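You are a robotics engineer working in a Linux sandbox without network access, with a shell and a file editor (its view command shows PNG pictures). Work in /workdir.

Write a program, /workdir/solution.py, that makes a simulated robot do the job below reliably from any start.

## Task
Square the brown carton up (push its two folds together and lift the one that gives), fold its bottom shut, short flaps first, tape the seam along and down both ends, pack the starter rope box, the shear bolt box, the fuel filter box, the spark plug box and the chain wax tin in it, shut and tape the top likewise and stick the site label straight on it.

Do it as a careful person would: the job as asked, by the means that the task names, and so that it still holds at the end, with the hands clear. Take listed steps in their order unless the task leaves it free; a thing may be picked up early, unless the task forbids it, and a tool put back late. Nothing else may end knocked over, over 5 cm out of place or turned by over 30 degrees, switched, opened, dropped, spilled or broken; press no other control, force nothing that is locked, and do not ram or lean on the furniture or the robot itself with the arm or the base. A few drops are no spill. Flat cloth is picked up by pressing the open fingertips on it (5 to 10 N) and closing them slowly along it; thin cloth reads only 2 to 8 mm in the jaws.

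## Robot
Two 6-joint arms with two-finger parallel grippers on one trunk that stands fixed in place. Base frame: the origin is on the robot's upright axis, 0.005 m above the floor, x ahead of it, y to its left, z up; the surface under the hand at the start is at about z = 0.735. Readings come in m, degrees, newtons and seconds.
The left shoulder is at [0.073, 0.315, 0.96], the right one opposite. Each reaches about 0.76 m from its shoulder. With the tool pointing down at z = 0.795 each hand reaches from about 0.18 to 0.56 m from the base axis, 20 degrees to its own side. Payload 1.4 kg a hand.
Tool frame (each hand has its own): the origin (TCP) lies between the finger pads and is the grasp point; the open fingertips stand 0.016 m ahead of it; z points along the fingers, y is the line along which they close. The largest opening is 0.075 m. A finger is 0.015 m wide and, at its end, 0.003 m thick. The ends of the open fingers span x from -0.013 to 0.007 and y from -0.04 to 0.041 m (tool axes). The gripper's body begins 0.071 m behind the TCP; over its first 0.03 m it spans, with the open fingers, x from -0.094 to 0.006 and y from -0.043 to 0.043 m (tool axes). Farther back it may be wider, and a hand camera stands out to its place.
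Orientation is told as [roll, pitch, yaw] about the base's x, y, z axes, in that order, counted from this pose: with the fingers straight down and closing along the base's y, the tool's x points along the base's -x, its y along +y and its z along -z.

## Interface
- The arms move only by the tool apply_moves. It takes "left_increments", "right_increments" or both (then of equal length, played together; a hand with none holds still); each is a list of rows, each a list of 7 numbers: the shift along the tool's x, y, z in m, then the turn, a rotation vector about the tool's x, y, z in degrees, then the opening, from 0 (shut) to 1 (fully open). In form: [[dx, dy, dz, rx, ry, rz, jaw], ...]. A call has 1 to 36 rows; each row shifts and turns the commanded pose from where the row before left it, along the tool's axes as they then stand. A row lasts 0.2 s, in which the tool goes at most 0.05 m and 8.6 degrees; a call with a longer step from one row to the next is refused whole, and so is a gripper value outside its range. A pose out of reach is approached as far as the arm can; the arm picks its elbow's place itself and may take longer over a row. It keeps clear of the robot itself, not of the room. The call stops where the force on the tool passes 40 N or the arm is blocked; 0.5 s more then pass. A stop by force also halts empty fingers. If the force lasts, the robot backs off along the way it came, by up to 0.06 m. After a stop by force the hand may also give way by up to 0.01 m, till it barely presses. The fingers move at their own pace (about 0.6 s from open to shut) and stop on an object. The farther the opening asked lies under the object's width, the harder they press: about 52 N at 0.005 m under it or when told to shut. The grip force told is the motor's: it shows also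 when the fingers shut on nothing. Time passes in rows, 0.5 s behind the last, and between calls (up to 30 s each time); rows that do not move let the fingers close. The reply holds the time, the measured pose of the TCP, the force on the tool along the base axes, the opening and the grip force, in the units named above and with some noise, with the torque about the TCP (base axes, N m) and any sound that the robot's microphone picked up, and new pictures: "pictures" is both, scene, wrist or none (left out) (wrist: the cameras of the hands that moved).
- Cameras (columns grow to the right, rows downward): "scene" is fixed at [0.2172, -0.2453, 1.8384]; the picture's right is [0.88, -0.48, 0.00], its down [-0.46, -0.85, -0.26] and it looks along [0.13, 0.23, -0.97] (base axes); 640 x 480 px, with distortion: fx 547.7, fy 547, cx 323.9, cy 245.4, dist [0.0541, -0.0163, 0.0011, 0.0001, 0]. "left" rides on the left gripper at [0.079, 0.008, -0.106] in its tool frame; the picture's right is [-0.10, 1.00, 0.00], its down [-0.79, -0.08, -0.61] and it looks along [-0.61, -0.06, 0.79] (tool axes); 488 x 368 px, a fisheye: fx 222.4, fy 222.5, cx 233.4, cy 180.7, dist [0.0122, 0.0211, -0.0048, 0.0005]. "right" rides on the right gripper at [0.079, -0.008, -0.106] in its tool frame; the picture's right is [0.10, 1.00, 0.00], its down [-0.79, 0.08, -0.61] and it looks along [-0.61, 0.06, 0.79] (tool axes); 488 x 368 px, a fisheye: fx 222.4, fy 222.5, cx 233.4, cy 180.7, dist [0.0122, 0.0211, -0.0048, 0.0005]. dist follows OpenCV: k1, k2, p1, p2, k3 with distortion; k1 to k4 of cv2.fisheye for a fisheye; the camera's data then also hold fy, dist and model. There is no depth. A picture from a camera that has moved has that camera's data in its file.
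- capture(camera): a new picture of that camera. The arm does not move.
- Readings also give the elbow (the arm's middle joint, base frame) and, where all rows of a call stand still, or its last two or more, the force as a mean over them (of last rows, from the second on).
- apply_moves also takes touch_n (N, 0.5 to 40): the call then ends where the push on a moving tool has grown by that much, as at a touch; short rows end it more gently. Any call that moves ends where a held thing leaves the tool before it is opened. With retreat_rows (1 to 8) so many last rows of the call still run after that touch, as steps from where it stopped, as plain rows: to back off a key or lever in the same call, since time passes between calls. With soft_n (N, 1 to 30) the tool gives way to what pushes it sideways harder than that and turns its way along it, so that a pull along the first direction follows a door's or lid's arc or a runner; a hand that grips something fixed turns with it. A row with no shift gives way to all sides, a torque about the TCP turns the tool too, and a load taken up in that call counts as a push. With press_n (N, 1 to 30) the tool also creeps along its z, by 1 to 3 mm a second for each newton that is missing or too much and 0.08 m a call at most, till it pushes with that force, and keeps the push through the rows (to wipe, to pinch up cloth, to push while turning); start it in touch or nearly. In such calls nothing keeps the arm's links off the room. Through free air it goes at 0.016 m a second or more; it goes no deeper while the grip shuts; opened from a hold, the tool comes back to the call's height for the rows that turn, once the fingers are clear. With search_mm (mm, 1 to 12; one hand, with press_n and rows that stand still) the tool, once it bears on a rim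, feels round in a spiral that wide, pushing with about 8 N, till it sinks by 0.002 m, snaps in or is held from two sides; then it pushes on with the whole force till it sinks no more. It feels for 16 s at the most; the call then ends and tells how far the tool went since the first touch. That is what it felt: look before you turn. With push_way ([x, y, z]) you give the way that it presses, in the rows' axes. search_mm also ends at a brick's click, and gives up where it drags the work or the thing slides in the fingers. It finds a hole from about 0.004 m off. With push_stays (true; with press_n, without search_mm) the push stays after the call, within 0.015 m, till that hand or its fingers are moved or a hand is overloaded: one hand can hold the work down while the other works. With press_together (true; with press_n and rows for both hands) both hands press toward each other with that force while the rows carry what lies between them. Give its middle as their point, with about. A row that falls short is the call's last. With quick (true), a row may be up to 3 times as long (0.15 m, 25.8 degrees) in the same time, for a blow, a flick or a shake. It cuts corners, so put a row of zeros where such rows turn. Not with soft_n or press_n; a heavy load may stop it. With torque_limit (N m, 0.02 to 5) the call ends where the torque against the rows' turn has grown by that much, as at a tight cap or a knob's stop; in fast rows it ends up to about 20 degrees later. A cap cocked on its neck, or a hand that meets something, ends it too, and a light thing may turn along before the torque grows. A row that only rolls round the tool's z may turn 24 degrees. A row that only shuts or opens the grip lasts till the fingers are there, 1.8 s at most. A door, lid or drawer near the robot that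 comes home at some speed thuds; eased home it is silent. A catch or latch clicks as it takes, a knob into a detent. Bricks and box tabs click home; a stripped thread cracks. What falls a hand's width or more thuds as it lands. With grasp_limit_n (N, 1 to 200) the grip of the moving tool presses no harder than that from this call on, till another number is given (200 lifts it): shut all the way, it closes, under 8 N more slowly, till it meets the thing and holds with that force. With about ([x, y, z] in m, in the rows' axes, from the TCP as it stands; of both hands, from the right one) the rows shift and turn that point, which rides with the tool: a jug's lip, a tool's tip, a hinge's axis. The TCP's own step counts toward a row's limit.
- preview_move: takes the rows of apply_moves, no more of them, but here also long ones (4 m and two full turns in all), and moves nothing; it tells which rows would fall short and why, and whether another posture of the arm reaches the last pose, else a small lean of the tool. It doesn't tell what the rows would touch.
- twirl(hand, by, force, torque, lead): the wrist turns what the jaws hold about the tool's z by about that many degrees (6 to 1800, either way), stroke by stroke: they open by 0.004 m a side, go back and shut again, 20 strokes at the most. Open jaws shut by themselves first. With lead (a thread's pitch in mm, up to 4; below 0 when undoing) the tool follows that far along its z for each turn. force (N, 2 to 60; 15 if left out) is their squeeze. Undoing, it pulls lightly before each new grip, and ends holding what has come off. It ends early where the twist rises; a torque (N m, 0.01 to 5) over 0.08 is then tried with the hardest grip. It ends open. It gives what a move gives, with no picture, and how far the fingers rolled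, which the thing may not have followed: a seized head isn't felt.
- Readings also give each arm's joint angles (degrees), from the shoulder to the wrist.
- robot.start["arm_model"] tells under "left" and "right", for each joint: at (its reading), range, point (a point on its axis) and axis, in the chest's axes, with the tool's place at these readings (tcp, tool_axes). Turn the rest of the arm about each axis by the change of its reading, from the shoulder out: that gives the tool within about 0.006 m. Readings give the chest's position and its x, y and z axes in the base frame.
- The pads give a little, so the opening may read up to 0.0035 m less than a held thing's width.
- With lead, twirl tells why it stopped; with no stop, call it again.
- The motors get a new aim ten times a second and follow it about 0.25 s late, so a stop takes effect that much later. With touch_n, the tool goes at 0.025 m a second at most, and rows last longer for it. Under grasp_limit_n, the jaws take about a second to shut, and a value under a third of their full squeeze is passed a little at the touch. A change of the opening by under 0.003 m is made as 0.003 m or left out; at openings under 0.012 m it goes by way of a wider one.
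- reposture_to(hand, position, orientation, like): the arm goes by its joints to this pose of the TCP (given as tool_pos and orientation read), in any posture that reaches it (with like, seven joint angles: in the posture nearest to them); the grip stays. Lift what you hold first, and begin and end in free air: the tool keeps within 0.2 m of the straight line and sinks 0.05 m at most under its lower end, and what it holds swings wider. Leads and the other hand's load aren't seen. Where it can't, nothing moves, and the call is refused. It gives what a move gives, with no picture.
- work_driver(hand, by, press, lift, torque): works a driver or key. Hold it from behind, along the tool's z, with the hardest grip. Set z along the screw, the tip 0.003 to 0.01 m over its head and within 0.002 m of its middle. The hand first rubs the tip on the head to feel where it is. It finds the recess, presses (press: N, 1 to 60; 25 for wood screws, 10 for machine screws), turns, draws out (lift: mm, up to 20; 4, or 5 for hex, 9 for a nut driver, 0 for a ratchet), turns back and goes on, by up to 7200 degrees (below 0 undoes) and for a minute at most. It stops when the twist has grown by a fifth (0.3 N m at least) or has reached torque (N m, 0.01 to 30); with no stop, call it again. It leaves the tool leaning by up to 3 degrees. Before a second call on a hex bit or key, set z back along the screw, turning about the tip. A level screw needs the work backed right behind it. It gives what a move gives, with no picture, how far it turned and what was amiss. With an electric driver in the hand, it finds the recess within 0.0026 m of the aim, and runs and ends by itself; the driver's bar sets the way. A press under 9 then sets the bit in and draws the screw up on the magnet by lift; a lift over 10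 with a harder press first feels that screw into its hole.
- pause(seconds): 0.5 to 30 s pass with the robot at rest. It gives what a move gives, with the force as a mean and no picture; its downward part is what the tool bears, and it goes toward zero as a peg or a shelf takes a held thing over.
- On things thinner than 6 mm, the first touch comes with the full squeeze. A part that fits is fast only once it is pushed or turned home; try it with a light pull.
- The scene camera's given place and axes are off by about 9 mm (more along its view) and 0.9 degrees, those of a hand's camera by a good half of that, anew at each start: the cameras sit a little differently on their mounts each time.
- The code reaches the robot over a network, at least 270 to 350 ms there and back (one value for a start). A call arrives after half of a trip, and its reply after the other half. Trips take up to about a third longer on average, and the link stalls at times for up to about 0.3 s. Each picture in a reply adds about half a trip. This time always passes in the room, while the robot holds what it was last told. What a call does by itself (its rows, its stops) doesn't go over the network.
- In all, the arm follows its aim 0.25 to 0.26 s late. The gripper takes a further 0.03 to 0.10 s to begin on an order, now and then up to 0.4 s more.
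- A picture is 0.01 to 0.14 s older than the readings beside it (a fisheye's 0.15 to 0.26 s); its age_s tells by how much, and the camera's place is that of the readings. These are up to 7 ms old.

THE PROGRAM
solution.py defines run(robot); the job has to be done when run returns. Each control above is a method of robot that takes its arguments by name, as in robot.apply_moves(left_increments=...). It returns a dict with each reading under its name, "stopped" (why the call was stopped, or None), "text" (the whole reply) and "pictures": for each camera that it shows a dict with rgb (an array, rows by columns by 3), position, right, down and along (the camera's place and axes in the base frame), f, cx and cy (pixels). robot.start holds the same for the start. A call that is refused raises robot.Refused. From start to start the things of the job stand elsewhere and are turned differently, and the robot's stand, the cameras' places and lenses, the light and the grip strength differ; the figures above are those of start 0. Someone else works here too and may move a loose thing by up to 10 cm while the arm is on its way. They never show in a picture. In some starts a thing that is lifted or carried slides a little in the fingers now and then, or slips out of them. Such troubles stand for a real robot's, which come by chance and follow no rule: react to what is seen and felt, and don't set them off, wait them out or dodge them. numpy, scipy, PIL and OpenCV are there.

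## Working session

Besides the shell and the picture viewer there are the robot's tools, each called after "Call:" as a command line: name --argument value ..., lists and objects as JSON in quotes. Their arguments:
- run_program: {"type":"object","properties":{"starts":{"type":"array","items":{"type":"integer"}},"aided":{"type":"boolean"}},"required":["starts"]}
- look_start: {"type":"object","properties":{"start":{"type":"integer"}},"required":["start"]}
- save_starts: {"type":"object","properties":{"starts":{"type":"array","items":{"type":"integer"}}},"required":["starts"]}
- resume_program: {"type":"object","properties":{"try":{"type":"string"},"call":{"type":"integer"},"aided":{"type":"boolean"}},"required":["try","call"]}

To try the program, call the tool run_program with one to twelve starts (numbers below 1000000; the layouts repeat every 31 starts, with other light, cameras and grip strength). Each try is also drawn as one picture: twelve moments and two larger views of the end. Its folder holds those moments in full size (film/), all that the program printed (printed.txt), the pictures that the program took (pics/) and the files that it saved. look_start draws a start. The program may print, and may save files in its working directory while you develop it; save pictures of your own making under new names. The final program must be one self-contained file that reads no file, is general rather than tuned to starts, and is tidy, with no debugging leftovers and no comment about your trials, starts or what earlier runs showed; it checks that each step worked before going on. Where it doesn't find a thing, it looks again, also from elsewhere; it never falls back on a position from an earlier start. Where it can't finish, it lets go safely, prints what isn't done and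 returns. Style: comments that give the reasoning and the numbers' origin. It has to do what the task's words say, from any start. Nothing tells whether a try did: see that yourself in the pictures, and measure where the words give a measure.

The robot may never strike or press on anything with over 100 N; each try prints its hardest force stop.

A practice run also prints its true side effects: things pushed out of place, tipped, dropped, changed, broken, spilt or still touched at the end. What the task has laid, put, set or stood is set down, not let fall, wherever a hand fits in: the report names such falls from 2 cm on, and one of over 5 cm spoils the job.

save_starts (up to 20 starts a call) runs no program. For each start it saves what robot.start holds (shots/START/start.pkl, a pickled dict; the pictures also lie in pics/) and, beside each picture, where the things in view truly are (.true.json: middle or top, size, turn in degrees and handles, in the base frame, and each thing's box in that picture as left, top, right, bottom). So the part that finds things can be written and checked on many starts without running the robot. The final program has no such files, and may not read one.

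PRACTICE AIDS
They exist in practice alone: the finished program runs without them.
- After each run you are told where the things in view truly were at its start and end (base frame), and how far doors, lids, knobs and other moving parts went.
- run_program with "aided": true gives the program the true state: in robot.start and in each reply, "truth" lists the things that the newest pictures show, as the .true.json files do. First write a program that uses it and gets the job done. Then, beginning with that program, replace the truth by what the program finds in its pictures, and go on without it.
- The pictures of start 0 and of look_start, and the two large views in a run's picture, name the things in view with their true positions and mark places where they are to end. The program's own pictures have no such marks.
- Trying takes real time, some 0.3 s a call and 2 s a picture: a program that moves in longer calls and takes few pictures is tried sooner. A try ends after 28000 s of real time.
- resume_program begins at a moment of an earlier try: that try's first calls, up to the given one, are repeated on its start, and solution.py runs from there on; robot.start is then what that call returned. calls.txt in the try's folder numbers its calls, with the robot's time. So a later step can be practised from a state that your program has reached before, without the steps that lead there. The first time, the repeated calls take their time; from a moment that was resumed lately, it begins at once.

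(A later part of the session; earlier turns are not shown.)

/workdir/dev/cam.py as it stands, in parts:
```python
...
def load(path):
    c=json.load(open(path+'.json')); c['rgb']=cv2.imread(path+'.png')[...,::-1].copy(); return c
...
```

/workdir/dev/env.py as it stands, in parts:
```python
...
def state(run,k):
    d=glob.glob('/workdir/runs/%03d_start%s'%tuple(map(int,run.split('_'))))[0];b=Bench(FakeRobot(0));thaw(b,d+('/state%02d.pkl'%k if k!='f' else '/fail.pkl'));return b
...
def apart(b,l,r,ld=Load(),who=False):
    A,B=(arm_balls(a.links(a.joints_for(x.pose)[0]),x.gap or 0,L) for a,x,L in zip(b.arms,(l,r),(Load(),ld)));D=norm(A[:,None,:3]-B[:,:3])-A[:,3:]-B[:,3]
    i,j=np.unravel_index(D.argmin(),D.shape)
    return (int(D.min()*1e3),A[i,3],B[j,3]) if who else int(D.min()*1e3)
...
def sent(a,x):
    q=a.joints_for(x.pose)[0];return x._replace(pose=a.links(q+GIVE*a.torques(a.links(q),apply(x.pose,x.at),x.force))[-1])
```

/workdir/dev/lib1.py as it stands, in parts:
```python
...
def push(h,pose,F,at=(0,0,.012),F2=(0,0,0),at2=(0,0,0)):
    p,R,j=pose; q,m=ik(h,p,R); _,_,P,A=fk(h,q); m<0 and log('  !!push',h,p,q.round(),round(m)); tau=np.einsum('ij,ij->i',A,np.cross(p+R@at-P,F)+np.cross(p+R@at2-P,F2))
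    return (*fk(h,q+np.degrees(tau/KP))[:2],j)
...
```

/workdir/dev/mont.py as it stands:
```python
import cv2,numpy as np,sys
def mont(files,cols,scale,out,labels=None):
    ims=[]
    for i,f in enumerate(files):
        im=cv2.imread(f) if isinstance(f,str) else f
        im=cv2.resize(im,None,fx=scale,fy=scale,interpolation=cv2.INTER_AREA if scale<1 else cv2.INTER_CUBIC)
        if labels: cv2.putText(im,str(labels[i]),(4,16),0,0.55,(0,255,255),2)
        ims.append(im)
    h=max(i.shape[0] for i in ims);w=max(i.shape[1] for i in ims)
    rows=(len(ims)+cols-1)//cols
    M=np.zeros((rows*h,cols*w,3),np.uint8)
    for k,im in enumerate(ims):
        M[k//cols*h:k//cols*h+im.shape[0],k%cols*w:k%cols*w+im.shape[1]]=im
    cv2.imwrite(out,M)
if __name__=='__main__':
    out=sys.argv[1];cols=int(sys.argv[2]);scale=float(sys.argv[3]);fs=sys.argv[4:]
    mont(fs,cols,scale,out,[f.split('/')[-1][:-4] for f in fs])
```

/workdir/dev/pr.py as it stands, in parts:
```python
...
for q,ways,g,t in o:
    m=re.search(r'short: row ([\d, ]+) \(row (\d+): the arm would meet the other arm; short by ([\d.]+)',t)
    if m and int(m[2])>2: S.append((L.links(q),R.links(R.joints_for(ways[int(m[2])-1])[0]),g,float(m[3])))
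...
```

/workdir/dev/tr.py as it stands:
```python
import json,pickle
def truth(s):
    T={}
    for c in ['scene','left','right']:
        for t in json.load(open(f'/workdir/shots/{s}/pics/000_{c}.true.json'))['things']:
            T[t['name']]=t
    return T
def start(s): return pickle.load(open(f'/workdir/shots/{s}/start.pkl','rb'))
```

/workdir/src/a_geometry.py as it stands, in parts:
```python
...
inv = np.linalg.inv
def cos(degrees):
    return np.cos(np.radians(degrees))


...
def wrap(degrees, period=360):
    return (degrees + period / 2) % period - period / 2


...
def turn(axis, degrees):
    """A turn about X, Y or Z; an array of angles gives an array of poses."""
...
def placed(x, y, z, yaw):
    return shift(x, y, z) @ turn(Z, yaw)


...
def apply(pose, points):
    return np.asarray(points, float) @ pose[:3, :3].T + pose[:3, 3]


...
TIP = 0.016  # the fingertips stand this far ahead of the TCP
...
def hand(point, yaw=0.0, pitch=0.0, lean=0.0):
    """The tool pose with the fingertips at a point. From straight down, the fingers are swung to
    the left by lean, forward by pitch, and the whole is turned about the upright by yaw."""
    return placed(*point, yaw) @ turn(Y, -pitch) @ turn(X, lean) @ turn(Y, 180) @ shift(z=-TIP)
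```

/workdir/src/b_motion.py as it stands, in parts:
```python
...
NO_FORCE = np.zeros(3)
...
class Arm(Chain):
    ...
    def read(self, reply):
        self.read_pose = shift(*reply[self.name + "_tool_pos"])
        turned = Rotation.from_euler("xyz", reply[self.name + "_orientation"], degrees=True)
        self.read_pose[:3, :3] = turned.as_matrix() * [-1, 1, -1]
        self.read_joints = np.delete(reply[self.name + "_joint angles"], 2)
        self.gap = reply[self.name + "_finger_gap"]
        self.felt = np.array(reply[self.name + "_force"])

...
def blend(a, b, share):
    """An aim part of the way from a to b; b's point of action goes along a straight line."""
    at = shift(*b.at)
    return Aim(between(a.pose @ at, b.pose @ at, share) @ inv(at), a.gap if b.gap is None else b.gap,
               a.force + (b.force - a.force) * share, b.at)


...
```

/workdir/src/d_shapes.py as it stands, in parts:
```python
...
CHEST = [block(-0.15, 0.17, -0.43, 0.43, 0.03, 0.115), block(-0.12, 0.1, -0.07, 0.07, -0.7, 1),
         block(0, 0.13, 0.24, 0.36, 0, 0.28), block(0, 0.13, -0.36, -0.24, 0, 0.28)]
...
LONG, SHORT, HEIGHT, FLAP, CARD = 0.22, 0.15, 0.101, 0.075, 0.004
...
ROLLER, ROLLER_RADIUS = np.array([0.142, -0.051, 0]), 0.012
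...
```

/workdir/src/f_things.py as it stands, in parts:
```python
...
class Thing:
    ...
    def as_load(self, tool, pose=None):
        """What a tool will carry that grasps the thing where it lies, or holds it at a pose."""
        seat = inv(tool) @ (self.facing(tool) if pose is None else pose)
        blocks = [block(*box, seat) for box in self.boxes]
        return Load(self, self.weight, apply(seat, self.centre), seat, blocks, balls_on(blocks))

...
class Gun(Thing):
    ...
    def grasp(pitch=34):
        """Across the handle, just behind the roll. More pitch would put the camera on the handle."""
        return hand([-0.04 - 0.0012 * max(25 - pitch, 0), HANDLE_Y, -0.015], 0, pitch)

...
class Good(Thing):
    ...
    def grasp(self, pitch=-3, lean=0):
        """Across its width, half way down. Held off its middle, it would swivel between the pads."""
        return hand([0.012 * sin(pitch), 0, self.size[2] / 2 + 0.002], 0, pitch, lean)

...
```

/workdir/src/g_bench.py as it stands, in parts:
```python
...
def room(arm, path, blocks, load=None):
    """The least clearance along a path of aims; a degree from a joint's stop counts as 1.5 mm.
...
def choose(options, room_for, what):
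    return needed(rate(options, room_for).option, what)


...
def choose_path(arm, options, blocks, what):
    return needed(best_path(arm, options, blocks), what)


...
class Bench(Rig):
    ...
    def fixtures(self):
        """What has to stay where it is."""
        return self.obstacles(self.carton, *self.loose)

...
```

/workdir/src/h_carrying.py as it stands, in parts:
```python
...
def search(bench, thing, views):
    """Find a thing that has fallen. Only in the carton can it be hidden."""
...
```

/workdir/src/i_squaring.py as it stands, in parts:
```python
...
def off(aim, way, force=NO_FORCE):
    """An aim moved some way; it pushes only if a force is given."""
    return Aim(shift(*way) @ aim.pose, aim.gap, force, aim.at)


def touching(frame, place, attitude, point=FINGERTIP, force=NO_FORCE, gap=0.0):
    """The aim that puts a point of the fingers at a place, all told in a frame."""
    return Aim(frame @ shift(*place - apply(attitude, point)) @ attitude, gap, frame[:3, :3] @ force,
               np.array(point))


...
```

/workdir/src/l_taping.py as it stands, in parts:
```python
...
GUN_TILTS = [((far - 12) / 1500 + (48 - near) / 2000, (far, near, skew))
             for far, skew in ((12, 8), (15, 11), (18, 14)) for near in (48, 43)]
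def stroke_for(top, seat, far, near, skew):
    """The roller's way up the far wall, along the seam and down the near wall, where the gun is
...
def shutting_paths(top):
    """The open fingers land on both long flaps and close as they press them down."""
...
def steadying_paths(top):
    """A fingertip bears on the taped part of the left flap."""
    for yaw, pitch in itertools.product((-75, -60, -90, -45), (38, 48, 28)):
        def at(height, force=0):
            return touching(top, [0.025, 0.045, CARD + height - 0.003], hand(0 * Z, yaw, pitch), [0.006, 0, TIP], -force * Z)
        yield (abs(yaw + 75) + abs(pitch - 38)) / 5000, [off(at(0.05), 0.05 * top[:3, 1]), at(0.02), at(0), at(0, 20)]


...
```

```bash
cd /workdir && cat dev/env.py dev/dry.py dev/dall.sh
```

```text
# exec'd by offline scripts: loads src + helpers
import sys,glob,pickle,time,os,json
sys.path.insert(0,'/workdir/dev')
for _f in sorted(glob.glob('/workdir/src/*.py')): exec(compile(open(_f).read(),_f,'exec'))
from tr import truth,start
from mont import mont
np.set_printoptions(precision=3,suppress=True,linewidth=200)
def load_survey(s,cal=True):
    d=glob.glob('/workdir/runs/042_start%d'%s)[0];st,A=pickle.load(open(d+'/survey.pkl','rb'));arms={}
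    for n,a in A.items():
        arms[n]=Arm(n,start(s));arms[n].__dict__.update({k:x for k,x in a.items() if k!='shoulder'})
    views=[]
    for x in st:
        v=View.__new__(View);v.__dict__.update(x);v.arm=arms[x['arm']];v.states={arms[n]:q for n,q in x['states'].items()};v.loads={};views.append(v)
    arms=list(arms.values())
    if cal:
        for a,(z,m,sh,cl) in zip(arms,pickle.load(open(d+'/cal.pkl','rb'))): a.zero_error=z;a.mount=m;a.shoulder=shift(*sh-.74*Z);a.cloud=cl-.74*Z
    for v in views: v.place()
    for a in arms: a.grey=balance([v for v in views if v.arm is a])
    return views,arms,d
def drawpoly(im,v,P,col,k=1,closed=True):
    P=np.asarray(P,float);Q=np.vstack([np.linspace(a,b,8) for a,b in zip(P,np.roll(P,-1,0))]);uv=v.pixels(apply(inv(v.pose),Q))
    cv2.polylines(im,[np.int32(((uv+.5)*k-.5)*16)],True,col,1,cv2.LINE_AA,4)
def big(v,k): return cv2.resize(v.rgb[...,::-1],None,fx=k,fy=k,interpolation=cv2.INTER_CUBIC)

def outline(im,v,faces,col=(255,0,255)):
    cv2.drawContours(im,cv2.findContours(silhouette(v,faces),cv2.RETR_LIST,cv2.CHAIN_APPROX_NONE)[0],-1,col,1)
class FakeRobot:
    class Refused(Exception): pass
    def __init__(s,n): s.start=start(n)
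def replay_survey(s):
    views,arms,d=load_survey(s,False);b=Bench(FakeRobot(s));b.left,b.right=b.arms=arms;it=iter(views)
    for v in views:v.maps={}
    b.swing=lambda *a,**k:None;b.look=lambda *a:[next(it),next(it)]
    b.survey();del b.swing,b.look;return b,views
def fake_bench(s):
    f='/workdir/dev/benches/%d.pkl'%s
    if os.path.exists(f):
        b=Bench(FakeRobot(s));thaw(b,f);return b
    b=Bench(FakeRobot(s));T=truth(s);z0=[t for t in T.values() if 'box' in t['name']][0]['foot_top_z'][0]
    for a in b.arms: a.shoulder=Chain(a.side,z0).shoulder;a.aim=Aim(a.links(SURVEY[-1])[-1],0);a.gap=0
    I=T['brown carton inside'];b.carton.pose=placed(*I['top'][:2],0,I['yaw'])@shift(.075,.045)
    for t in b.things[2:]:
        n=[k for k in T if k.endswith(t.name)]
        if n: t.pose=placed(*T[n[0]]['centre'][:2],t.height,T[n[0]]['yaw']+90*(t is b.label))
    return b
exec(open('/workdir/dev/freeze.py').read())
def LOG(*a): pass
def DBG(*a): pass
def STATE(*a): return ""
CFG={}
def dry(b,verbose=False):
    "make a bench run without a robot: moves succeed at once, things are where expected"
    global gauge,fit,coloured,seam_is_covered
    b.rows=0
    for t in b.loose:
        if t.arm is None: t.arm=b.right if t is b.gun or t.round else b.left
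    def call(control,**k):
        b.rows+=max([len(v) for n,v in k.items() if n.endswith('increments')]+[0])+4;G.n+=1
        for a in b.arms:
            q=a.joints_for(shift(*.02*unit(a.aim.force)*(norm(a.aim.force)>18))@a.aim.pose)[0];a.read_joints=q-a.zero_error-a.strain(q,a.aim)[1]
            if a.aim.gap>0 or not a.load.blocks: a.gap=a.aim.gap
            if 'grasp_limit_n' in k and a.name+'_increments' in k and a.aim.gap==0:
                t=min([t for t in b.things if t.pose is not None],key=lambda t:distance_to(t.blocks(),np.r_[a.tip,0][None]));a.gap=getattr(t,'width',.003)
        return {'stopped':None,'heard':''}
    def move(paths,speed=.12,rest=0,**k):
        r=Rig.move(b,paths,speed,rest,**k);G.n-=1;b.rows-=4;call('',**k,**{a.name+'_increments':[] for a in paths});f=sys._getframe(1)
        return dict(r,heard='rip rip'+' snap'*('cut' in (f.f_locals.get('part'),f.f_back.f_locals.get('part'))))
    b.move=move;b.call=call;b.look=lambda *a:[None]
    Thing.refit=lambda *a,**k:True;Thing.best_fit=lambda *a:Fit(0,1,1,1);gauge=lambda *a:None;coloured=lambda *a:-1;seam_is_covered=lambda *a:True;fit=lambda *a:Fit(np.zeros(4),1,999,0)
    return b
def load_views(run,*ns,state=None):
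    d=glob.glob('/workdir/runs/%03d_start%s'%tuple(map(int,run.split('_'))))[0];b=Bench(FakeRobot(0));thaw(b,d+'/'+state+'.pkl' if state else sorted(glob.glob(d+'/state*.pkl'))[-1]);arms={a.name:a for a in b.arms};out=[]
    for n in ns:
        for f in sorted(glob.glob(d+'/views/%03d_[lr]*.pkl'%n)):
            x=pickle.load(open(f,'rb'));v=View.__new__(View);v.__dict__.update(x);v.arm=arms[x['arm']];v.states={arms[k]:q for k,q in x['states'].items()};v.loads={arms[k]:Load(None,*q) for k,q in x.get('loads',{}).items()};v.place();out.append(v)
    return b,out
def topview(b,extra=(),k=330):
    im=np.full((int(.95*k),int(1.6*k),3),40,np.uint8)
    def px(P): P=np.asarray(P);return np.int32(np.c_[(.85-P[:,1])*k,(.95-P[:,0])*k])
    def hull(bl): return cv2.convexHull(px(apply(bl[0],np.array(list(itertools.product((-1,1),repeat=3)))*bl[1])))
    if b.table is not None: cv2.fillPoly(im,[px(apply(b.table,TABLE_TOP[0]))],(110,110,110))
    C=dict(white=(230,230,230),card=(100,150,190),gun=(60,60,220),blue=(255,80,0),red=(0,0,255),green=(0,200,0),yellow=(0,230,230),orange=(0,130,255))
    for t in b.things:
        for bl in t.blocks(): cv2.fillPoly(im,[hull(bl)],C[t.colour])
    for bl in list(extra)+CHEST: cv2.polylines(im,[hull(bl)],True,(255,0,255),1)
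    return im
def state(run,k):
    d=glob.glob('/workdir/runs/%03d_start%s'%tuple(map(int,run.split('_'))))[0];b=Bench(FakeRobot(0));thaw(b,d+('/state%02d.pkl'%k if k!='f' else '/fail.pkl'));return b
def watch(b):
    "dry bench that prints the least distance between the arms in two-handed moves"
    m=b.move
    def mv(paths,speed=.12,**k):
        if speed<.2 and max(map(len,paths.values()))>1:
            P={a:paths.get(a,[a.aim]) for a in b.arms};n=max(map(len,P.values()));d=[]
            for i in range(n):
                l,r=(P[a][min(i,len(P[a])-1)] for a in b.arms);A,B=(arm_balls(a.links(a.joints_for(x.pose)[0]),x.gap or 0,a.load) for a,x in zip(b.arms,(l,r)))
                d.append((norm(A[:,None,:3]-B[:,:3])-A[:,3:]-B[:,3]).min())
            if min(d)<.005: print('   arms apart',np.round(np.array(d)*1e3).astype(int))
        return m(paths,speed,**k)
    b.move=mv;return b
def TRUE(*a): return ""
class G: n=0;seen={};truth={}
def INSIDE(*a): return ""
def apart(b,l,r,ld=Load(),who=False):
    A,B=(arm_balls(a.links(a.joints_for(x.pose)[0]),x.gap or 0,L) for a,x,L in zip(b.arms,(l,r),(Load(),ld)));D=norm(A[:,None,:3]-B[:,:3])-A[:,3:]-B[:,3]
    i,j=np.unravel_index(D.argmin(),D.shape)
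    return (int(D.min()*1e3),A[i,3],B[j,3]) if who else int(D.min()*1e3)
def scene_px(p,P):
    R=np.array([p['right'],p['down'],p['along']]);q=(np.asarray(P,float)-p['position'])@R.T;u=q[...,:2]/q[...,2:];r=np.minimum((u**2).sum(-1,keepdims=True),1)
    return u*(1+p['dist'][0]*r+p['dist'][1]*r*r)*[p['f'],p['fy']]+[p['cx'],p['cy']]
def scene_overlay(s,b):
    p=start(s)['pictures']['scene'];im=np.ascontiguousarray(p['rgb'][...,::-1]);z=(.96-b.left.shoulder[2,3])*Z
    for F in (apply(b.table,TABLE_TOP),apply(b.leaflet.pose,LEAFLET_SHEET)): cv2.polylines(im,[np.int32(scene_px(p,rims(F)[0]+z))],True,(255,0,255),2)
    return im
def sent(a,x):
    q=a.joints_for(x.pose)[0];return x._replace(pose=a.links(q+GIVE*a.torques(a.links(q),apply(x.pose,x.at),x.force))[-1])
# dry.py BENCH|RUN_START:K [last]  : dry run of STEPS
exec(open('/workdir/dev/env.py').read())
import traceback
V=os.environ.get('V')
def LOG(*a):
    if V or a[0].strip() in('park','regrasp','slide','draw'): print('     ',*a)
for src in sys.argv[1].split(','):
    k0=int(src.split(':')[1]) if ':' in src else 1
    b=watch(dry(state(src.split(':')[0],k0) if ':' in src else fake_bench(int(src))));out=[];print('#',src);G.n=0
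    for k,(n,f,*a) in list(enumerate(STEPS))[k0:int(sys.argv[2]) if len(sys.argv)>2 else 99]:
        t=time.time();p=b.carton.pose
        try: f(b,*a)
        except Failed as e:
            print('FAIL',k,n,e,' <- '.join('%s:%d'%(x.name,x.lineno) for x in traceback.extract_tb(e.__traceback__)[:0:-1]));freeze(b,'/tmp/dryfail.pkl');cv2.imwrite('/workdir/v/a.png',topview(b));break
        out.append('%d:%.0fs'%(k,time.time()-t)+('' if np.allclose(p,b.carton.pose) else '(%.2f %.2f %d)'%(*b.carton.pose[:2,3],yaw_of(b.carton.pose))))
        if V: print(out[-1])
    print(' '.join(out),'calls',G.n,'secs',b.rows//5,flush=True)
# dry-run benches (args; default all) in 2 processes -> /tmp/dry/N.txt
mkdir -p /tmp/dry; export OMP_NUM_THREADS=1 OPENBLAS_NUM_THREADS=1
echo ${@:-$(seq 0 30)} | tr ' ' '\n' | xargs -P 2 -I{} sh -c 'python3 /workdir/dev/dry.py {} > /tmp/dry/{}.txt 2>&1'
for n in ${@:-$(seq 0 30)}; do echo "$n: $(grep -E 'park|regrasp|draw' /tmp/dry/$n.txt | awk '{printf "%s:%s ",substr($1,1,1),$3}') $(grep -c apart /tmp/dry/$n.txt | sed 's/^0$//') $(grep -o 'calls.*' /tmp/dry/$n.txt) $(grep -oE '[0-9]+:[2-9][0-9]s|[0-9]+:[0-9]{3}s' /tmp/dry/$n.txt | tr '\n' ' ') $(grep -E 'FAIL|Error' /tmp/dry/$n.txt | cut -c1-170)"; done
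```

```bash
cd /workdir && cat src/j_spots.py
```

```text
# ---------------------------------------------------------------- moving the carton

# Each piece of work wants the carton at a spot of its own: with its long side pointing away from
# the robot, or across. A need is an arm's choice of paths for that work, in the carton's frame.
LENGTHWISE, CROSSWISE = 0, -90
Need = namedtuple("Need", "arm options load", defaults=(Load(),))
ENOUGH = 0.008
MOVE_COST = 0.01  # so much more room is worth moving the carton for


def turned_to(pose, yaw, period=180):
    """Of the poses that differ by half turns, or by quarter turns, the one nearest to a yaw."""
    return pose @ turn(Z, period * round((yaw - yaw_of(pose)) / period))


def ahead(pose):
    return turned_to(pose, 0, 90)


def options_at(spot, need):
    return [(cost, carried(spot, path)) for cost, path in need.options]


def room_at(spot, needs, blocks):
    spare = AMPLE
    for need in needs:
        if spare > 0:
            spare = min(spare, best_room(need.arm, options_at(spot, need), blocks, need.load))
    return spare


def with_later(spare, spot, later, blocks):
    """Needs that could be met elsewhere count only once there is enough room for the others."""
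    return min(spare, max(room_at(spot, later, blocks), 0) + ENOUGH) if spare > ENOUGH else spare


def make_way(bench, keep_out, spot=np.eye(4), needs=(), things=None):
    """Put aside the loose things that lie in some blocks or leave no room for some needs."""
    staying = bench.fixtures()
    swept = [each for need in needs for each in swept_by(
        need.arm, best_path(need.arm, options_at(spot, need), staying, need.load) or [], need.load)]
    least = min(room_at(spot, needs, staying), ENOUGH)
    for thing in things or bench.loose:
        if thing.pose is None:
            continue
        if (distance_to(keep_out, balls_on(thing.blocks())) < ENOUGH
                or room_at(spot, needs, staying + thing.blocks()) < least):
            LOG('  park', thing.name)
            persist(put, bench, thing, parking_places(bench, thing, keep_out + swept))
        staying += thing.blocks()


def hull(carton, pose, margin):
    at, half = block(*carton.boxes[0], pose)
    return at, half + margin


def standing_room(bench, carton, poses, keep_free=(), overhang=0.02):
    """The room round the carton at each of some poses; it may overhang the table by a little."""
    around = moved(np.array(poses), balls_on([block(*carton.boxes[0])]))
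    return np.minimum(distance_to([*bench.fixtures(), *keep_free], around) - 0.005,
                      bench.on_table(around).min(1) + overhang)


def spots_for(bench, carton, yaw, keep_free=()):
    """Where the carton can stand. A spot costs more the farther off and the tighter it is, and for
    each loose thing that lies there."""
    spots = np.array([placed(x, y, 0, yaw + turned) for x in np.arange(0.28, 0.57, 0.02)
                      for y in np.arange(-0.3, 0.31, 0.025) for turned in range(-36, 37, 6)])
    spare = standing_room(bench, carton, spots, keep_free)
    spots, spare = spots[spare > 0.005], spare[spare > 0.005]
    costs = (np.maximum(AMPLE - spare, 0) + norm((spots - carton.pose)[:, :3, 3]) / 60
             + np.abs(wrap(yaw_of(spots) - yaw)) / 3e4)
    for thing in bench.loose:
        if thing.pose is not None:
            costs += (0.004 if thing is bench.gun else 0.002) * (distance_to([hull(carton, np.eye(4), 0.05)],
                                          moved(inv(spots), balls_on(thing.blocks()))) < 0)
    return list(zip(costs, spots))


def pinch_flap(bench, arm, path, grip):
    """Go to a path's second aim and shut the jaws on a flap there. Returns the rest of the path."""
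    bench.move({arm: path[:2]}, speed=0.08)
    DBG('astride')
    bench.shut(arm, grip)
    DBG('pinched')
    if not 0.001 < arm.gap < path[1].gap - 0.025:
        bench.move({arm: [path[1]] * 3 + path[:1]}, speed=0.08)
        raise Failed("the fingers missed the flap")
    return path[2:]


def rolling(carton, goal, angles):
    """The frames of the carton's far lower edge as it is tipped over that and drawn to a goal."""
    start = ahead(carton.pose)
    far = apply(inv(start) @ carton.pose, carton.faces)[..., 0].max()
    return np.array([between(start @ shift(far), goal @ shift(-carton.body[2, 3]), np.interp(angle, [15, 75], [0, 1]))
                     @ turn(Y, angle) @ shift(-far) for angle in angles])


def raising_paths(carton, goal, arm):
    """A hand pinches the lying carton's upper flap and swings it up. It cannot come in level, so
    its jaws grip lightly, and close as the flap turns in line with them."""
    edge = shift(-HEIGHT / 2 - FLAP, -SHORT / 2 * cos(carton.corner), 2 * carton.body[2, 3] - CARD / 2)
    angles = np.array([0, 0, 0, 0, 10, 20, 32, 45, 57, 68, 79, 90, 90, 90, 90, 90, 90])
    rolled = rolling(carton, goal, angles) @ edge
    rolled[0] = rolled[0] @ shift(-0.04)
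    rolled[2:-5, 2, 3] += 0.004
    rolled[-1, 2, 3] += 0.055
    for dip in (35, 45, 55):
        askew = np.maximum(dip - angles, 0)
        across = 0.026 * sin(askew) / cos(askew)  # how much of the opening the flap takes up
        frames = rolled @ turn(Y, askew - 90) @ np.array([shift(width / 2) for width in across])
        gaps = [across[0] + 0.037] * 2 + [0] * 11 + [0.04] * 4
        for pitch, along in itertools.product((25, 40, 10, 50), (0, 0.035, -0.035)):
            yield (dip - 35) / 3000 + abs(pitch - 25) / 1e4 + abs(along) / 20, list(map(
                Aim, frames @ hand([0, along, -0.026], -90 * arm.side, pitch), gaps))


def astride(hinge, arm, place, push, pitch, lean, gap):
    """Open jaws that push inward and down with the outer pad; the fingers' shells would slip."""
    return touching(hinge, place * [1, arm.side, 1], turn(X, -arm.side * lean) @ hand(0 * Z, 0, pitch),
                    [0.006, arm.side * gap / 2, TIP], [0, -arm.side * push[0], -push[1]], gap)


def clasping_paths(frames, arm):
    """Both hands hold the carton between their outer pads, just under its upper edges, and take the
    point between them through some frames. Under a squeeze of 9 N the soft wrists would buckle."""
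    # How far the pads are out and up from where they hold, and the squeeze.
    closing = [(0.012, 0.06, 0), (0.012, 0, 0), (0, 0, 0)]
    stages = [*((frames[0], *stage) for stage in closing), *((frame, 0, 0, 5) for frame in frames),
              *((frames[-1], *stage) for stage in closing[::-1])]
    for pitch, lean in itertools.product((15, 28, 3, 40), (48, 57)):
        yield abs(pitch - 15) / 1e4 + (lean - 48) / 3000, [
            astride(frame, arm, np.array([0, SHORT / 2 + CARD + out, up]), (squeeze, -0.1 * squeeze), pitch, lean, OPENING)
            for frame, out, up, squeeze in stages]


def tipping_paths(carton, goal, arm):
    """Lifted by its near upper corner, the standing carton swings under that by its own weight.
    It is then let down over the edge that is lowest."""
    corner = np.array([-LONG / 2 - CARD + 0.022, 0, carton.top[2, 3] + CARD - 0.022])
    start, edge = ahead(carton.pose) @ shift(*corner), goal @ shift(-carton.body[2, 3])
    return clasping_paths([start, start, *(
        edge @ shift(*apply(turn(Y, angle), corner - (LONG / 2 + CARD) * X) + lift * Z)
        for angle, lift in ((54, 0.004), (63, 0.002), (72, 0), (81, 0), (90, -0.002), (90, -0.002)))], arm)


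def tipping_needs(bench, carton, goal=None):
    """What each hand has to do to tip the carton, about where it is or toward a goal."""
    paths_for = tipping_paths if carton.stands else raising_paths
    return [Need(arm, list(paths_for(carton, ahead(carton.pose if goal is None else goal), arm)))
            for arm in bench.arms]


def tip_over(bench, yaw, later=()):
    """Roll the carton a quarter turn away from the robot: both hands lay it down, one raises it."""
    carton, blocks = bench.carton, bench.fixtures()
    tipped = carton.tipped(ahead(carton.pose))
    raising = tipping_needs(bench, tipped.at(np.eye(4)))

    def needs_for(spot, arms):
        return [need for need in tipping_needs(bench, carton, spot) if need.arm in arms]

    def room_for(plan):
        spare = room_at(np.eye(4), needs_for(*plan), blocks)
        if spare > 0 and carton.stands:
            return min(spare, max(room_at(plan[0], [need], blocks) for need in raising))
        return with_later(spare, plan[0], later, blocks)

    plans = [(cost + abs(change[5]) / 1e4, (spot, arms)) for cost, spot in spots_for(bench, tipped, yaw)
             for change in [change_of(ahead(carton.pose), ahead(spot))] if norm(change[:2]) < 0.16 and abs(change[5]) < 25
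             for arms in ([bench.arms] if carton.stands else zip(bench.arms))]
    spot, arms = choose(plans, room_for, "tip the carton")
    LOG('  tip', spot[:2, 3], int(yaw_of(spot)), [arm.name for arm in arms], room_for((spot, arms)))
    make_way(bench, [hull(carton, carton.pose, 0), hull(tipped, spot, 0.025)], needs=needs_for(spot, arms))
    paths = bench.reach_for_carton(lambda arm: needs_for(spot, [arm])[0].options, "tip the carton", arms)
    if not carton.stands:
        paths = {arm: pinch_flap(bench, arm, path, 10) for arm, path in paths.items()}
    try:
        bench.move(paths, speed=0.07)
    except Failed as trouble:
        print(f"While tipping the carton, {trouble}.")
        recover(bench)
    if not bench.carton_became(carton.tipped(ahead(spot))):
        raise Failed("the carton did not tip over")


def way_to(bench, goal):
    """Poses that lead the standing carton to a goal, if need be in a bow round what is fixed."""
    carton, shares = bench.carton, np.linspace(0, 1, 9)
    straight = [between(carton.pose, goal, share) for share in shares]
    ways = [(np.hypot(x, y) / 20, [shift(x * sin(180 * share), y * sin(180 * share)) @ pose
                                   for share, pose in zip(shares, straight)])
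            for x, y in itertools.product((0, -0.025, 0.025, -0.05, 0.05), repeat=2)]
    return rate(ways, lambda way: standing_room(bench, carton, way[1:], overhang=0.07).min() + 0.005).option


def turning_paths(tops, sides):
    """A hand pinches an upright long flap and takes the carton's top through some poses."""
    for side, along, back, pitch in itertools.product(sides, (0, 0.03, -0.03), (0, 180), (25, 10, 40)):
        grasp = hand([along, side * (SHORT + CARD) / 2, 0.04], back, pitch)
        first, last = tops[0] @ grasp, tops[-1] @ grasp
        yield abs(along) / 20 + abs(pitch - 25) / 1e4, [
            Aim(shift(z=0.09) @ first, 0.04), Aim(first, 0.04),
            *(Aim(shift(z=0.004) @ top @ grasp, 0) for top in tops),
            Aim(last, 0), *[Aim(last, 0.04)] * 3, Aim(shift(z=0.08) @ last, 0.04)]


def drag_toward(bench, goal, sides):
    """Take the standing carton by a long flap, as far toward a goal as one grasp will go."""
    carton = bench.carton
    ways = list(filter(None, (way_to(bench, goal @ turn(Z, half)) for half in (0, 180))))

    def best(blocks):
        options = [(cost + abs(change_of(way[0], way[-1])[5]) / 1e4 + extra, (arm, path, way[:count]))
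                   for way in ways for count, extra in ((9, 0), (7, 0.01), (5, 0.011), (3, 0.02))
                   for cost, path in turning_paths([pose @ shift(z=carton.top[2, 3])
                                                    for pose in [carton.pose, *way[1:count]]], sides)
                   for arm in bench.free_arms()]
        return choose(options, lambda option: room(*option[:2], blocks), "turn the carton")

    arm, path, way = best(bench.fixtures())
    ways = [way]
    make_way(bench, [hull(carton, pose, 0.01) for pose in way[1:]] + [hull(carton, goal, 0.02)])
    (arm, path), = bench.reach_for(carton, lambda: dict([best(bench.obstacles(carton))[:2]])).items()
    rest = pinch_flap(bench, arm, path, 30)
    try:
        bench.move({arm: rest}, speed=0.08)
    finally:
        carton.pose = upright(arm.pose @ inv(path[1].pose) @ carton.pose)
    bench.find(carton, bench.look())


def lift_to(bench, goal):
    """Once its long flaps are folded, both hands carry the carton."""
    carton = bench.carton
    way = needed(way_to(bench, turned_to(goal, yaw_of(carton.pose))), "carry the carton")
    make_way(bench, [hull(carton, pose, 0.015) for pose in way[1:]])
    bench.move(bench.reach_for_carton(
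        lambda arm: clasping_paths([ahead(pose) @ shift(z=carton.top[2, 3] - 0.014)
                                    for pose in [carton.pose, *way[1:]]], arm), "carry the carton"), speed=0.06)
    carton.pose = way[-1]
    bench.find(carton, bench.look())


def bring(bench, yaw, needs, later=(), keep_free=()):
    """Get the standing carton to a spot that suits some needs, and if it can later ones too."""
    carton, blocks = bench.carton, bench.fixtures()

    def room_for(spot):
        return with_later(room_at(spot, needs, blocks), spot, later, blocks)

    for moves in range(6):
        here = turned_to(carton.pose, yaw)
        spots = [(cost + MOVE_COST * (1 + moves / 2), spot) for cost, spot in spots_for(bench, carton, yaw, keep_free)]
        if abs(wrap(yaw_of(here) - yaw)) < 42 and standing_room(bench, carton, [here], keep_free)[0] > -0.005:
            spots.append((0, here))
        spot = choose(spots, room_for, "work at the carton")
        LOG('  spot', spot[:2, 3], int(yaw_of(spot)), room_for(spot), 'here' if spot is here else '')
        if spot is here:
            return make_way(bench, [], here, needs)
        for thing in filter(None, [arm.load.thing for arm in bench.arms]):
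            put(bench, thing, parking_places(bench, thing, [hull(carton, spot, 0.03)]))
        sides = [side for side in (1, -1) if carton.flaps[1 + side] < 25]
        if sides:
            drag_toward(bench, spot, sides)
        else:
            lift_to(bench, spot)
    raise Failed("the carton does not get to where the hands can work at it")
```

```bash
cd /workdir && cat > dev/e25.py <<'E'
exec(open('/workdir/dev/env.py').read())
b=state('126_30',15);left,right=b.arms;load=b.gun.as_load(Gun.grasp(),np.eye(4));b.gun.pose=None
def show(x,y,yaw,h):
    top=placed(x,y,h,yaw);blocks=b.fixtures()
    tilt=choose(GUN_TILTS,lambda t:room(right,sum(stroke_for(top,load.seat,*t),[]),blocks,load),'')
    print(x,y,yaw,h,tilt,[int(1e3*room(right,sum(stroke_for(top,load.seat,*t),[]),blocks,load)) for c,t in GUN_TILTS])
    S=stroke_for(top,load.seat,*tilt)
    shut=choose_path(left,shutting_paths(top),blocks,'');steady=choose_path(left,steadying_paths(top),blocks,'')
    way=[off(shut[-1],top[:3,:3]@w) for w in [(0, 0, 0), (-0.005, 0, 0.013), (-0.015, 0.1, 0.02)]]+[steady[0]]
    fine=[blend(a,c,s) for a,c in zip(way,way[1:]) for s in (0,.33,.66)]+way[-1:]
    R=sum(S[:4],[])
    print('  shut vs stroke',[apart(b,sent(left,shut[-1]),sent(right,r),load) for r in R])
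    print('  way out',[apart(b,l,R[-1],load) for l in fine],apart(b,fine[6],R[-1],load,1))
    print('  along',[apart(b,steady[0],sent(right,blend(*S.along[:2],s)),load) for s in np.linspace(0,1,6)], 'steady',[apart(b,sent(left,l),sent(right,S.along[-1]),load) for l in steady],[apart(b,sent(left,steady[-1]),sent(right,r),load) for r in sum(S[5:],[])][::3])
for a in [(.437,-.02,26,.101),(.444,.005,27,.101),(.413,.019,28,.101)]: show(*a)
import re
for f in sorted(glob.glob('/workdir/runs/1[12]*/log.txt')):
    L=open(f).read().split('== ')
    for part in L:
        if part.startswith(('5 ','15 ')):
            m=re.findall(r'carton +\[ *([\d.]+) +([-\d.]+) *\] \[ *(-?\d+)',part);t=re.search(r'shut (\(.*?\))',part)
            if m and t: print(f.split('/')[-2].replace('start',''),part[:2],*m[0][:2],int(wrap(int(m[0][2]),180)),t.group(1),'MEET' if 'would meet' in part else '',end=' | ')
E
python3 dev/e25.py
```

```text
0.437 -0.02 26 0.101 (18, 43, 14) [-1000, -1000, 2, 2, 11, 16]
  shut vs stroke [125, 96, 94, 89, 54, 54, 43, 42, 87, 70, 57, 50, 37, 37, 15, 46]
  way out [3, 5, 8, 6, 6, 19, 36, 30, 21, 25] (36, np.float64(0.03), np.float64(0.001))
  along [35, 54, 52, 62, 89, 114] steady [114, 81, 72, 77] [77, 69, 51, 40, 44, 83]
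0.444 0.005 27 0.101 (18, 48, 14) [-1000, -1000, -1000, -1000, 8, 8]
  shut vs stroke [123, 94, 93, 88, 55, 55, 46, 44, 85, 70, 57, 50, 34, 34, 13, 44]
  way out [2, 4, 6, 6, 6, 17, 35, 30, 21, 25] (35, np.float64(0.03), np.float64(0.001))
  along [35, 56, 56, 71, 98, 126] steady [126, 93, 84, 78] [79, 69, 53, 42, 43, 80]
0.413 0.019 28 0.101 (18, 48, 14) [-1000, -1000, 7, 7, 16, 17]
  shut vs stroke [119, 90, 90, 86, 47, 47, 42, 38, 82, 65, 52, 47, 34, 34, 13, 35]
  way out [2, 4, 7, 7, 6, 15, 37, 29, 22, 25] (37, np.float64(0.03), np.float64(0.001))
  along [35, 56, 56, 71, 99, 127] steady [127, 94, 85, 79] [79, 71, 50, 44, 45, 81]
110_20 15 0.393 -0.02 26 (12, 43, 8)  | 111_0 5  0.394 -0.068 12 (12, 43, 8)  | 111_0 15 0.416 0.001 27 (15, 48, 11) MEET | 111_12 5  0.443 -0.049 17 (18, 48, 14) MEET | 111_29 5  0.397 -0.076 12 (12, 43, 8)  | 111_29 15 0.417 -0.07 20 (12, 43, 8) MEET | 111_4 5  0.417 -0.127 -2 (12, 43, 8)  | 111_7 5  0.429 -0.096 3 (12, 43, 8)  | 117_1 5  0.473 -0.043 10 (18, 48, 14)  | 117_10 5  0.396 -0.024 19 (15, 48, 11)  | 117_10 15 0.441 -0.02 20 (15, 48, 11)  | 117_2 5  0.484 -0.092 6 (15, 48, 11)  | 117_3 5  0.419 -0.096 6 (12, 43, 8)  | 117_3 15 0.417 -0.063 20 (15, 43, 11)  | 117_5 5  0.455 -0.092 8 (15, 48, 11)  | 117_5 15 0.44 0.023 21 (15, 48, 11)  | 117_6 5  0.438 -0.171 -6 (12, 43, 8)  | 117_8 5  0.415 -0.12 0 (12, 43, 8)  | 117_8 15 0.416 -0.066 19 (15, 43, 11)  | 117_9 5  0.422 -0.123 -1 (12, 43, 8)  | 118_6 5  0.437 -0.171 -7 (12, 43, 8)  | 119_6 5  0.437 -0.171 -7 (12, 43, 8)  | 120_6 5  0.437 -0.171 -6 (12, 43, 8)  | 121_6 5  0.437 -0.171 -6 (12, 43, 8)  | 122_6 5  0.438 -0.171 -7 (12, 43, 8)  | 123_6 5  0.437 -0.171 -6 (12, 43, 8)  | 124_11 5  0.398 0.012 23 (18, 48, 14)  | 124_13 5  0.476 -0.163 1 (18, 48, 14)  | 124_14 5  0.499 -0.095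 6 (18, 48, 14)  | 124_15 5  0.4 -0.074 14 (12, 43, 8)  | 124_15 15 0.417 -0.068 14 (12, 43, 8)  | 124_16 5  0.459 -0.126 7 (15, 48, 11)  | 124_18 5  0.456 -0.121 2 (12, 48, 8)  | 124_18 15 0.463 -0.075 9 (12, 48, 8)  | 124_19 5  0.419 -0.125 1 (12, 43, 8)  | 124_19 15 0.438 -0.094 7 (12, 43, 8)  | 124_21 5  0.401 -0.049 17 (15, 48, 11)  | 124_21 15 0.451 -0.052 13 (12, 48, 8)  | 126_23 5  0.419 -0.044 12 (12, 48, 8)  | 126_23 15 0.444 0.005 27 (18, 48, 14) MEET | 126_24 5  0.475 -0.044 9 (15, 48, 11)  | 126_24 15 0.499 -0.07 15 (18, 48, 14)  | 126_25 5  0.413 -0.07 11 (15, 48, 11)  | 126_25 15 0.413 -0.069 13 (12, 43, 8)  | 126_26 5  0.441 -0.071 10 (15, 48, 11)  | 126_26 15 0.462 -0.125 4 (12, 43, 8)  | 126_28 5  0.412 -0.02 17 (15, 48, 11)  | 126_28 15 0.413 0.019 28 (18, 48, 14) MEET | 126_30 5  0.415 -0.042 18 (18, 48, 14)  | 126_30 15 0.437 -0.02 26 (18, 48, 14) MEET | 
```

```bash
cd /workdir && cat > dev/e25.py <<'E'
exec(open('/workdir/dev/env.py').read())
b=state('126_30',15);left,right=b.arms;load=b.gun.as_load(Gun.grasp(),np.eye(4));b.gun.pose=None;seat=load.seat
def show(x,y,yaw,h,slant0):
    top=placed(x,y,h,yaw);blocks=CHEST
    def at(x, z, slant, yaw=0.0, push=(0, 0)):
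        attitude = turn(Z, yaw) @ turn(X, 90) @ turn(Z, slant - 90) @ inv(seat)
        return touching(top, [x, 0, z], attitude, apply(seat, ROLLER), [push[0], 0, push[1]], None)
    level=CARD + ROLLER_RADIUS - 0.002
    print(x,y,yaw,h)
    def L(yaw,pitch,x=-.052): return touching(top,[x,0,.001],hand(0*Z,yaw,pitch),[.006,0,TIP],NO_FORCE,.027/cos(yaw))
    R=at(.062,level,slant0)
    print('  who',apart(b,L(-40,40),R,load,1))
    print('  left opts',{(y_,p):(apart(b,L(y_,p),R,load),int(1e3*room(left,[L(y_,p)],CHEST))) for y_ in(-30,-40,-50,-58) for p in (32,40,48,56)})
    print('  right opts',{(x_,s,y_):(apart(b,L(-40,40),at(x_,level,s,y_),load),int(1e3*room(right,[at(x_,level,s,y_)],CHEST,load))) for x_ in(.062,) for s in (20,24,29) for y_ in (0,4,8)})
for a in [(.437,-.02,26,.101,29),(.413,.019,28,.101,29),(.499,-.07,15,.101,29),(.499,-.095,6,.176,29),(.398,.012,23,.176,29),(.417,-.068,14,.101,20)]: show(*a)
E
python3 dev/e25.py | sed 's/np.float64//g; s/0.062, //g'
```

```text
0.437 -0.02 26 0.101
  who (14, (0.001), (0.001))
  left opts {(-30, 32): (6, 57), (-30, 40): (13, 57), (-30, 48): (22, 45), (-30, 56): (37, 40), (-40, 32): (3, 63), (-40, 40): (14, 60), (-40, 48): (15, 49), (-40, 56): (28, 45), (-50, 32): (2, 68), (-50, 40): (18, 68), (-50, 48): (11, 57), (-50, 56): (19, 54), (-58, 32): (2, 70), (-58, 40): (13, 75), (-58, 48): (12, 67), (-58, 56): (13, 64)}
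  right opts {(20, 0): (28, 7), (20, 4): (22, -1000), (20, 8): (12, -1000), (24, 0): (21, 20), (24, 4): (19, 3), (24, 8): (15, -1000), (29, 0): (14, 36), (29, 4): (13, 22), (29, 8): (12, 2)}
0.413 0.019 28 0.101
  who (14, (0.001), (0.001))
  left opts {(-30, 32): (8, 55), (-30, 40): (13, 36), (-30, 48): (22, 22), (-30, 56): (37, 17), (-40, 32): (4, 57), (-40, 40): (14, 39), (-40, 48): (15, 25), (-40, 56): (28, 21), (-50, 32): (2, 63), (-50, 40): (18, 45), (-50, 48): (11, 33), (-50, 56): (19, 28), (-58, 32): (2, 70), (-58, 40): (13, 53), (-58, 48): (12, 42), (-58, 56): (13, 38)}
  right opts {(20, 0): (28, 14), (20, 4): (25, -1000), (20, 8): (14, -1000), (24, 0): (21, 27), (24, 4): (19, 15), (24, 8): (17, -1000), (29, 0): (14, 43), (29, 4): (13, 31), (29, 8): (12, 17)}
0.499 -0.07 15 0.101
  who (14, (0.001), (0.001))
  left opts {(-30, 32): (-4, 25), (-30, 40): (13, 43), (-30, 48): (22, 61), (-30, 56): (37, 61), (-40, 32): (-2, 29), (-40, 40): (14, 49), (-40, 48): (15, 69), (-40, 56): (28, 70), (-50, 32): (0, 31), (-50, 40): (16, 53), (-50, 48): (11, 73), (-50, 56): (19, 79), (-58, 32): (-1, 32), (-58, 40): (6, 54), (-58, 48): (12, 74), (-58, 56): (13, 87)}
  right opts {(20, 0): (28, 1), (20, 4): (15, -1000), (20, 8): (6, -1000), (24, 0): (21, 14), (24, 4): (19, 2), (24, 8): (11, -1000), (29, 0): (14, 30), (29, 4): (13, 18), (29, 8): (12, 4)}
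0.499 -0.095 6 0.176
  who (14, (0.001), (0.001))
  left opts {(-30, 32): (-6, 6), (-30, 40): (13, 26), (-30, 48): (22, 46), (-30, 56): (37, 64), (-40, 32): (-1, 8), (-40, 40): (14, 30), (-40, 48): (15, 51), (-40, 56): (28, 72), (-50, 32): (-1, 10), (-50, 40): (9, 31), (-50, 48): (11, 53), (-50, 56): (19, 74), (-58, 32): (-2, 9), (-58, 40): (0, 31), (-58, 48): (12, 52), (-58, 56): (13, 73)}
  right opts {(20, 0): (27, -1000), (20, 4): (12, -1000), (20, 8): (9, -1000), (24, 0): (21, 12), (24, 4): (19, 0), (24, 8): (10, -1000), (29, 0): (14, 28), (29, 4): (13, 17), (29, 8): (12, 5)}
0.398 0.012 23 0.176
  who (14, (0.001), (0.001))
  left opts {(-30, 32): (4, 64), (-30, 40): (13, 55), (-30, 48): (22, 43), (-30, 56): (37, 34), (-40, 32): (1, 67), (-40, 40): (14, 60), (-40, 48): (15, 53), (-40, 56): (28, 43), (-50, 32): (1, 72), (-50, 40): (18, 67), (-50, 48): (11, 62), (-50, 56): (19, 55), (-58, 32): (2, 76), (-58, 40): (13, 73), (-58, 48): (12, 70), (-58, 56): (13, 61)}
  right opts {(20, 0): (28, 11), (20, 4): (25, -1000), (20, 8): (12, -1000), (24, 0): (21, 23), (24, 4): (19, 13), (24, 8): (17, -1000), (29, 0): (14, 40), (29, 4): (13, 29), (29, 8): (12, 13)}
0.417 -0.068 14 0.101
  who (28, (0.001), (0.001))
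  left opts {(-30, 32): (20, 51), (-30, 40): (31, 41), (-30, 48): (42, 27), (-30, 56): (56, 23), (-40, 32): (23, 54), (-40, 40): (28, 48), (-40, 48): (35, 36), (-40, 56): (48, 32), (-50, 32): (25, 59), (-50, 40): (26, 56), (-50, 48): (29, 50), (-50, 56): (39, 46), (-58, 32): (22, 62), (-58, 40): (26, 61), (-58, 48): (25, 59), (-58, 56): (31, 58)}
  right opts {(20, 0): (28, 44), (20, 4): (25, 30), (20, 8): (23, 14), (24, 0): (21, 45), (24, 4): (19, 41), (24, 8): (17, 26), (29, 0): (14, 45), (29, 4): (13, 42), (29, 8): (12, 39)}
```

```bash
cd /workdir && cat > dev/e25.py <<'E'
exec(open('/workdir/dev/env.py').read())
b=state('126_30',15);left,right=b.arms;load=b.gun.as_load(Gun.grasp(),np.eye(4));b.gun.pose=None;seat=load.seat
def show(x,y,yaw,h,slant0,xl,xr):
    top=placed(x,y,h,yaw);blocks=CHEST
    def at(x, z, slant, yaw=0.0, push=(0, 0)):
        attitude = turn(Z, yaw) @ turn(X, 90) @ turn(Z, slant - 90) @ inv(seat)
        return touching(top, [x, 0, z], attitude, apply(seat, ROLLER), [push[0], 0, push[1]], None)
    level=CARD + ROLLER_RADIUS - 0.002
    def L(yaw,pitch): return touching(top,[xl,0,.001],hand(0*Z,yaw,pitch),[.006,0,TIP],NO_FORCE,.027/cos(yaw))
    R=at(xr,level,slant0);RF=sent(right,at(xr-.007,level,slant0,0,(0,-10)))
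    def out(l):
        way=[off(l,top[:3,:3]@w) for w in [(0, 0, 0), (-0.005, 0, 0.013), (-0.015, 0.1, 0.02)]]
        return min(apart(b,blend(a,c,s),R,load) for a,c in zip(way,way[1:]) for s in (0,.2,.4,.7)),apart(b,sent(left,l._replace(force=-20*Z)),RF,load)
    return ' '.join('%d/%d'%out(L(y_,p)) for y_ in(-30,-40,-50) for p in (32,40,48))
for par in [(29,-.052,.062),(24,-.052,.062),(24,-.065,.062),(24,-.075,.062),(24,-.07,.068)]:
  print(par)
  for a in [(.437,-.02,26,.101),(.499,-.07,15,.101),(.499,-.095,6,.176),(.398,.012,23,.176)]: print('   ',a,show(*a,*par))
E
python3 dev/e25.py
```

```text
(29, -0.052, 0.062)
    (0.437, -0.02, 26, 0.101) 6/10 9/30 22/47 3/15 8/36 14/56 2/13 3/29 8/49
    (0.499, -0.07, 15, 0.101) -4/6 9/32 22/57 -2/1 8/25 14/50 -1/-2 3/16 8/43
    (0.499, -0.095, 6, 0.176) -6/-3 9/23 22/51 -1/-9 8/17 14/42 -8/-16 3/6 8/34
    (0.398, 0.012, 23, 0.176) 4/5 9/24 22/41 1/10 8/31 14/50 1/11 3/33 8/49
(24, -0.052, 0.062)
    (0.437, -0.02, 26, 0.101) 14/23 20/43 33/60 9/28 17/48 26/66 10/25 12/43 19/64
    (0.499, -0.07, 15, 0.101) 12/22 20/50 33/71 9/17 17/41 26/67 10/12 12/33 19/59
    (0.499, -0.095, 6, 0.176) 7/13 20/41 33/69 8/6 17/34 26/60 9/0 12/23 19/51
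    (0.398, 0.012, 23, 0.176) 14/22 20/39 33/56 9/24 17/46 26/64 10/25 12/46 19/64
(24, -0.065, 0.062)
    (0.437, -0.02, 26, 0.101) 23/33 32/52 45/68 19/39 28/58 38/74 17/38 24/56 31/77
    (0.499, -0.07, 15, 0.101) 23/36 32/61 45/80 19/31 28/55 38/80 17/26 24/46 31/72
    (0.499, -0.095, 6, 0.176) 20/27 32/55 45/81 19/21 28/48 38/73 17/14 24/37 31/64
    (0.398, 0.012, 23, 0.176) 23/32 32/49 45/65 19/33 28/54 38/73 17/34 24/56 31/76
(24, -0.075, 0.062)
    (0.437, -0.02, 26, 0.101) 32/42 41/58 53/74 28/45 37/65 47/81 26/46 34/67 40/85
    (0.499, -0.07, 15, 0.101) 32/47 41/69 53/88 28/42 37/66 47/90 26/36 34/57 40/81
    (0.499, -0.095, 6, 0.176) 30/38 41/66 53/90 28/32 37/59 47/84 25/25 34/48 40/74
    (0.398, 0.012, 23, 0.176) 32/39 41/57 53/73 28/40 37/60 47/78 26/38 34/60 40/81
(24, -0.07, 0.068)
    (0.437, -0.02, 26, 0.101) 33/43 42/60 54/76 29/47 38/67 48/83 27/47 35/68 41/87
    (0.499, -0.07, 15, 0.101) 33/48 42/70 54/89 29/43 38/67 48/91 27/37 35/58 41/82
    (0.499, -0.095, 6, 0.176) 31/39 42/67 54/91 28/33 38/60 48/85 26/26 35/49 41/74
    (0.398, 0.012, 23, 0.176) 33/41 42/58 54/75 29/41 38/61 48/80 27/39 35/61 41/82
```

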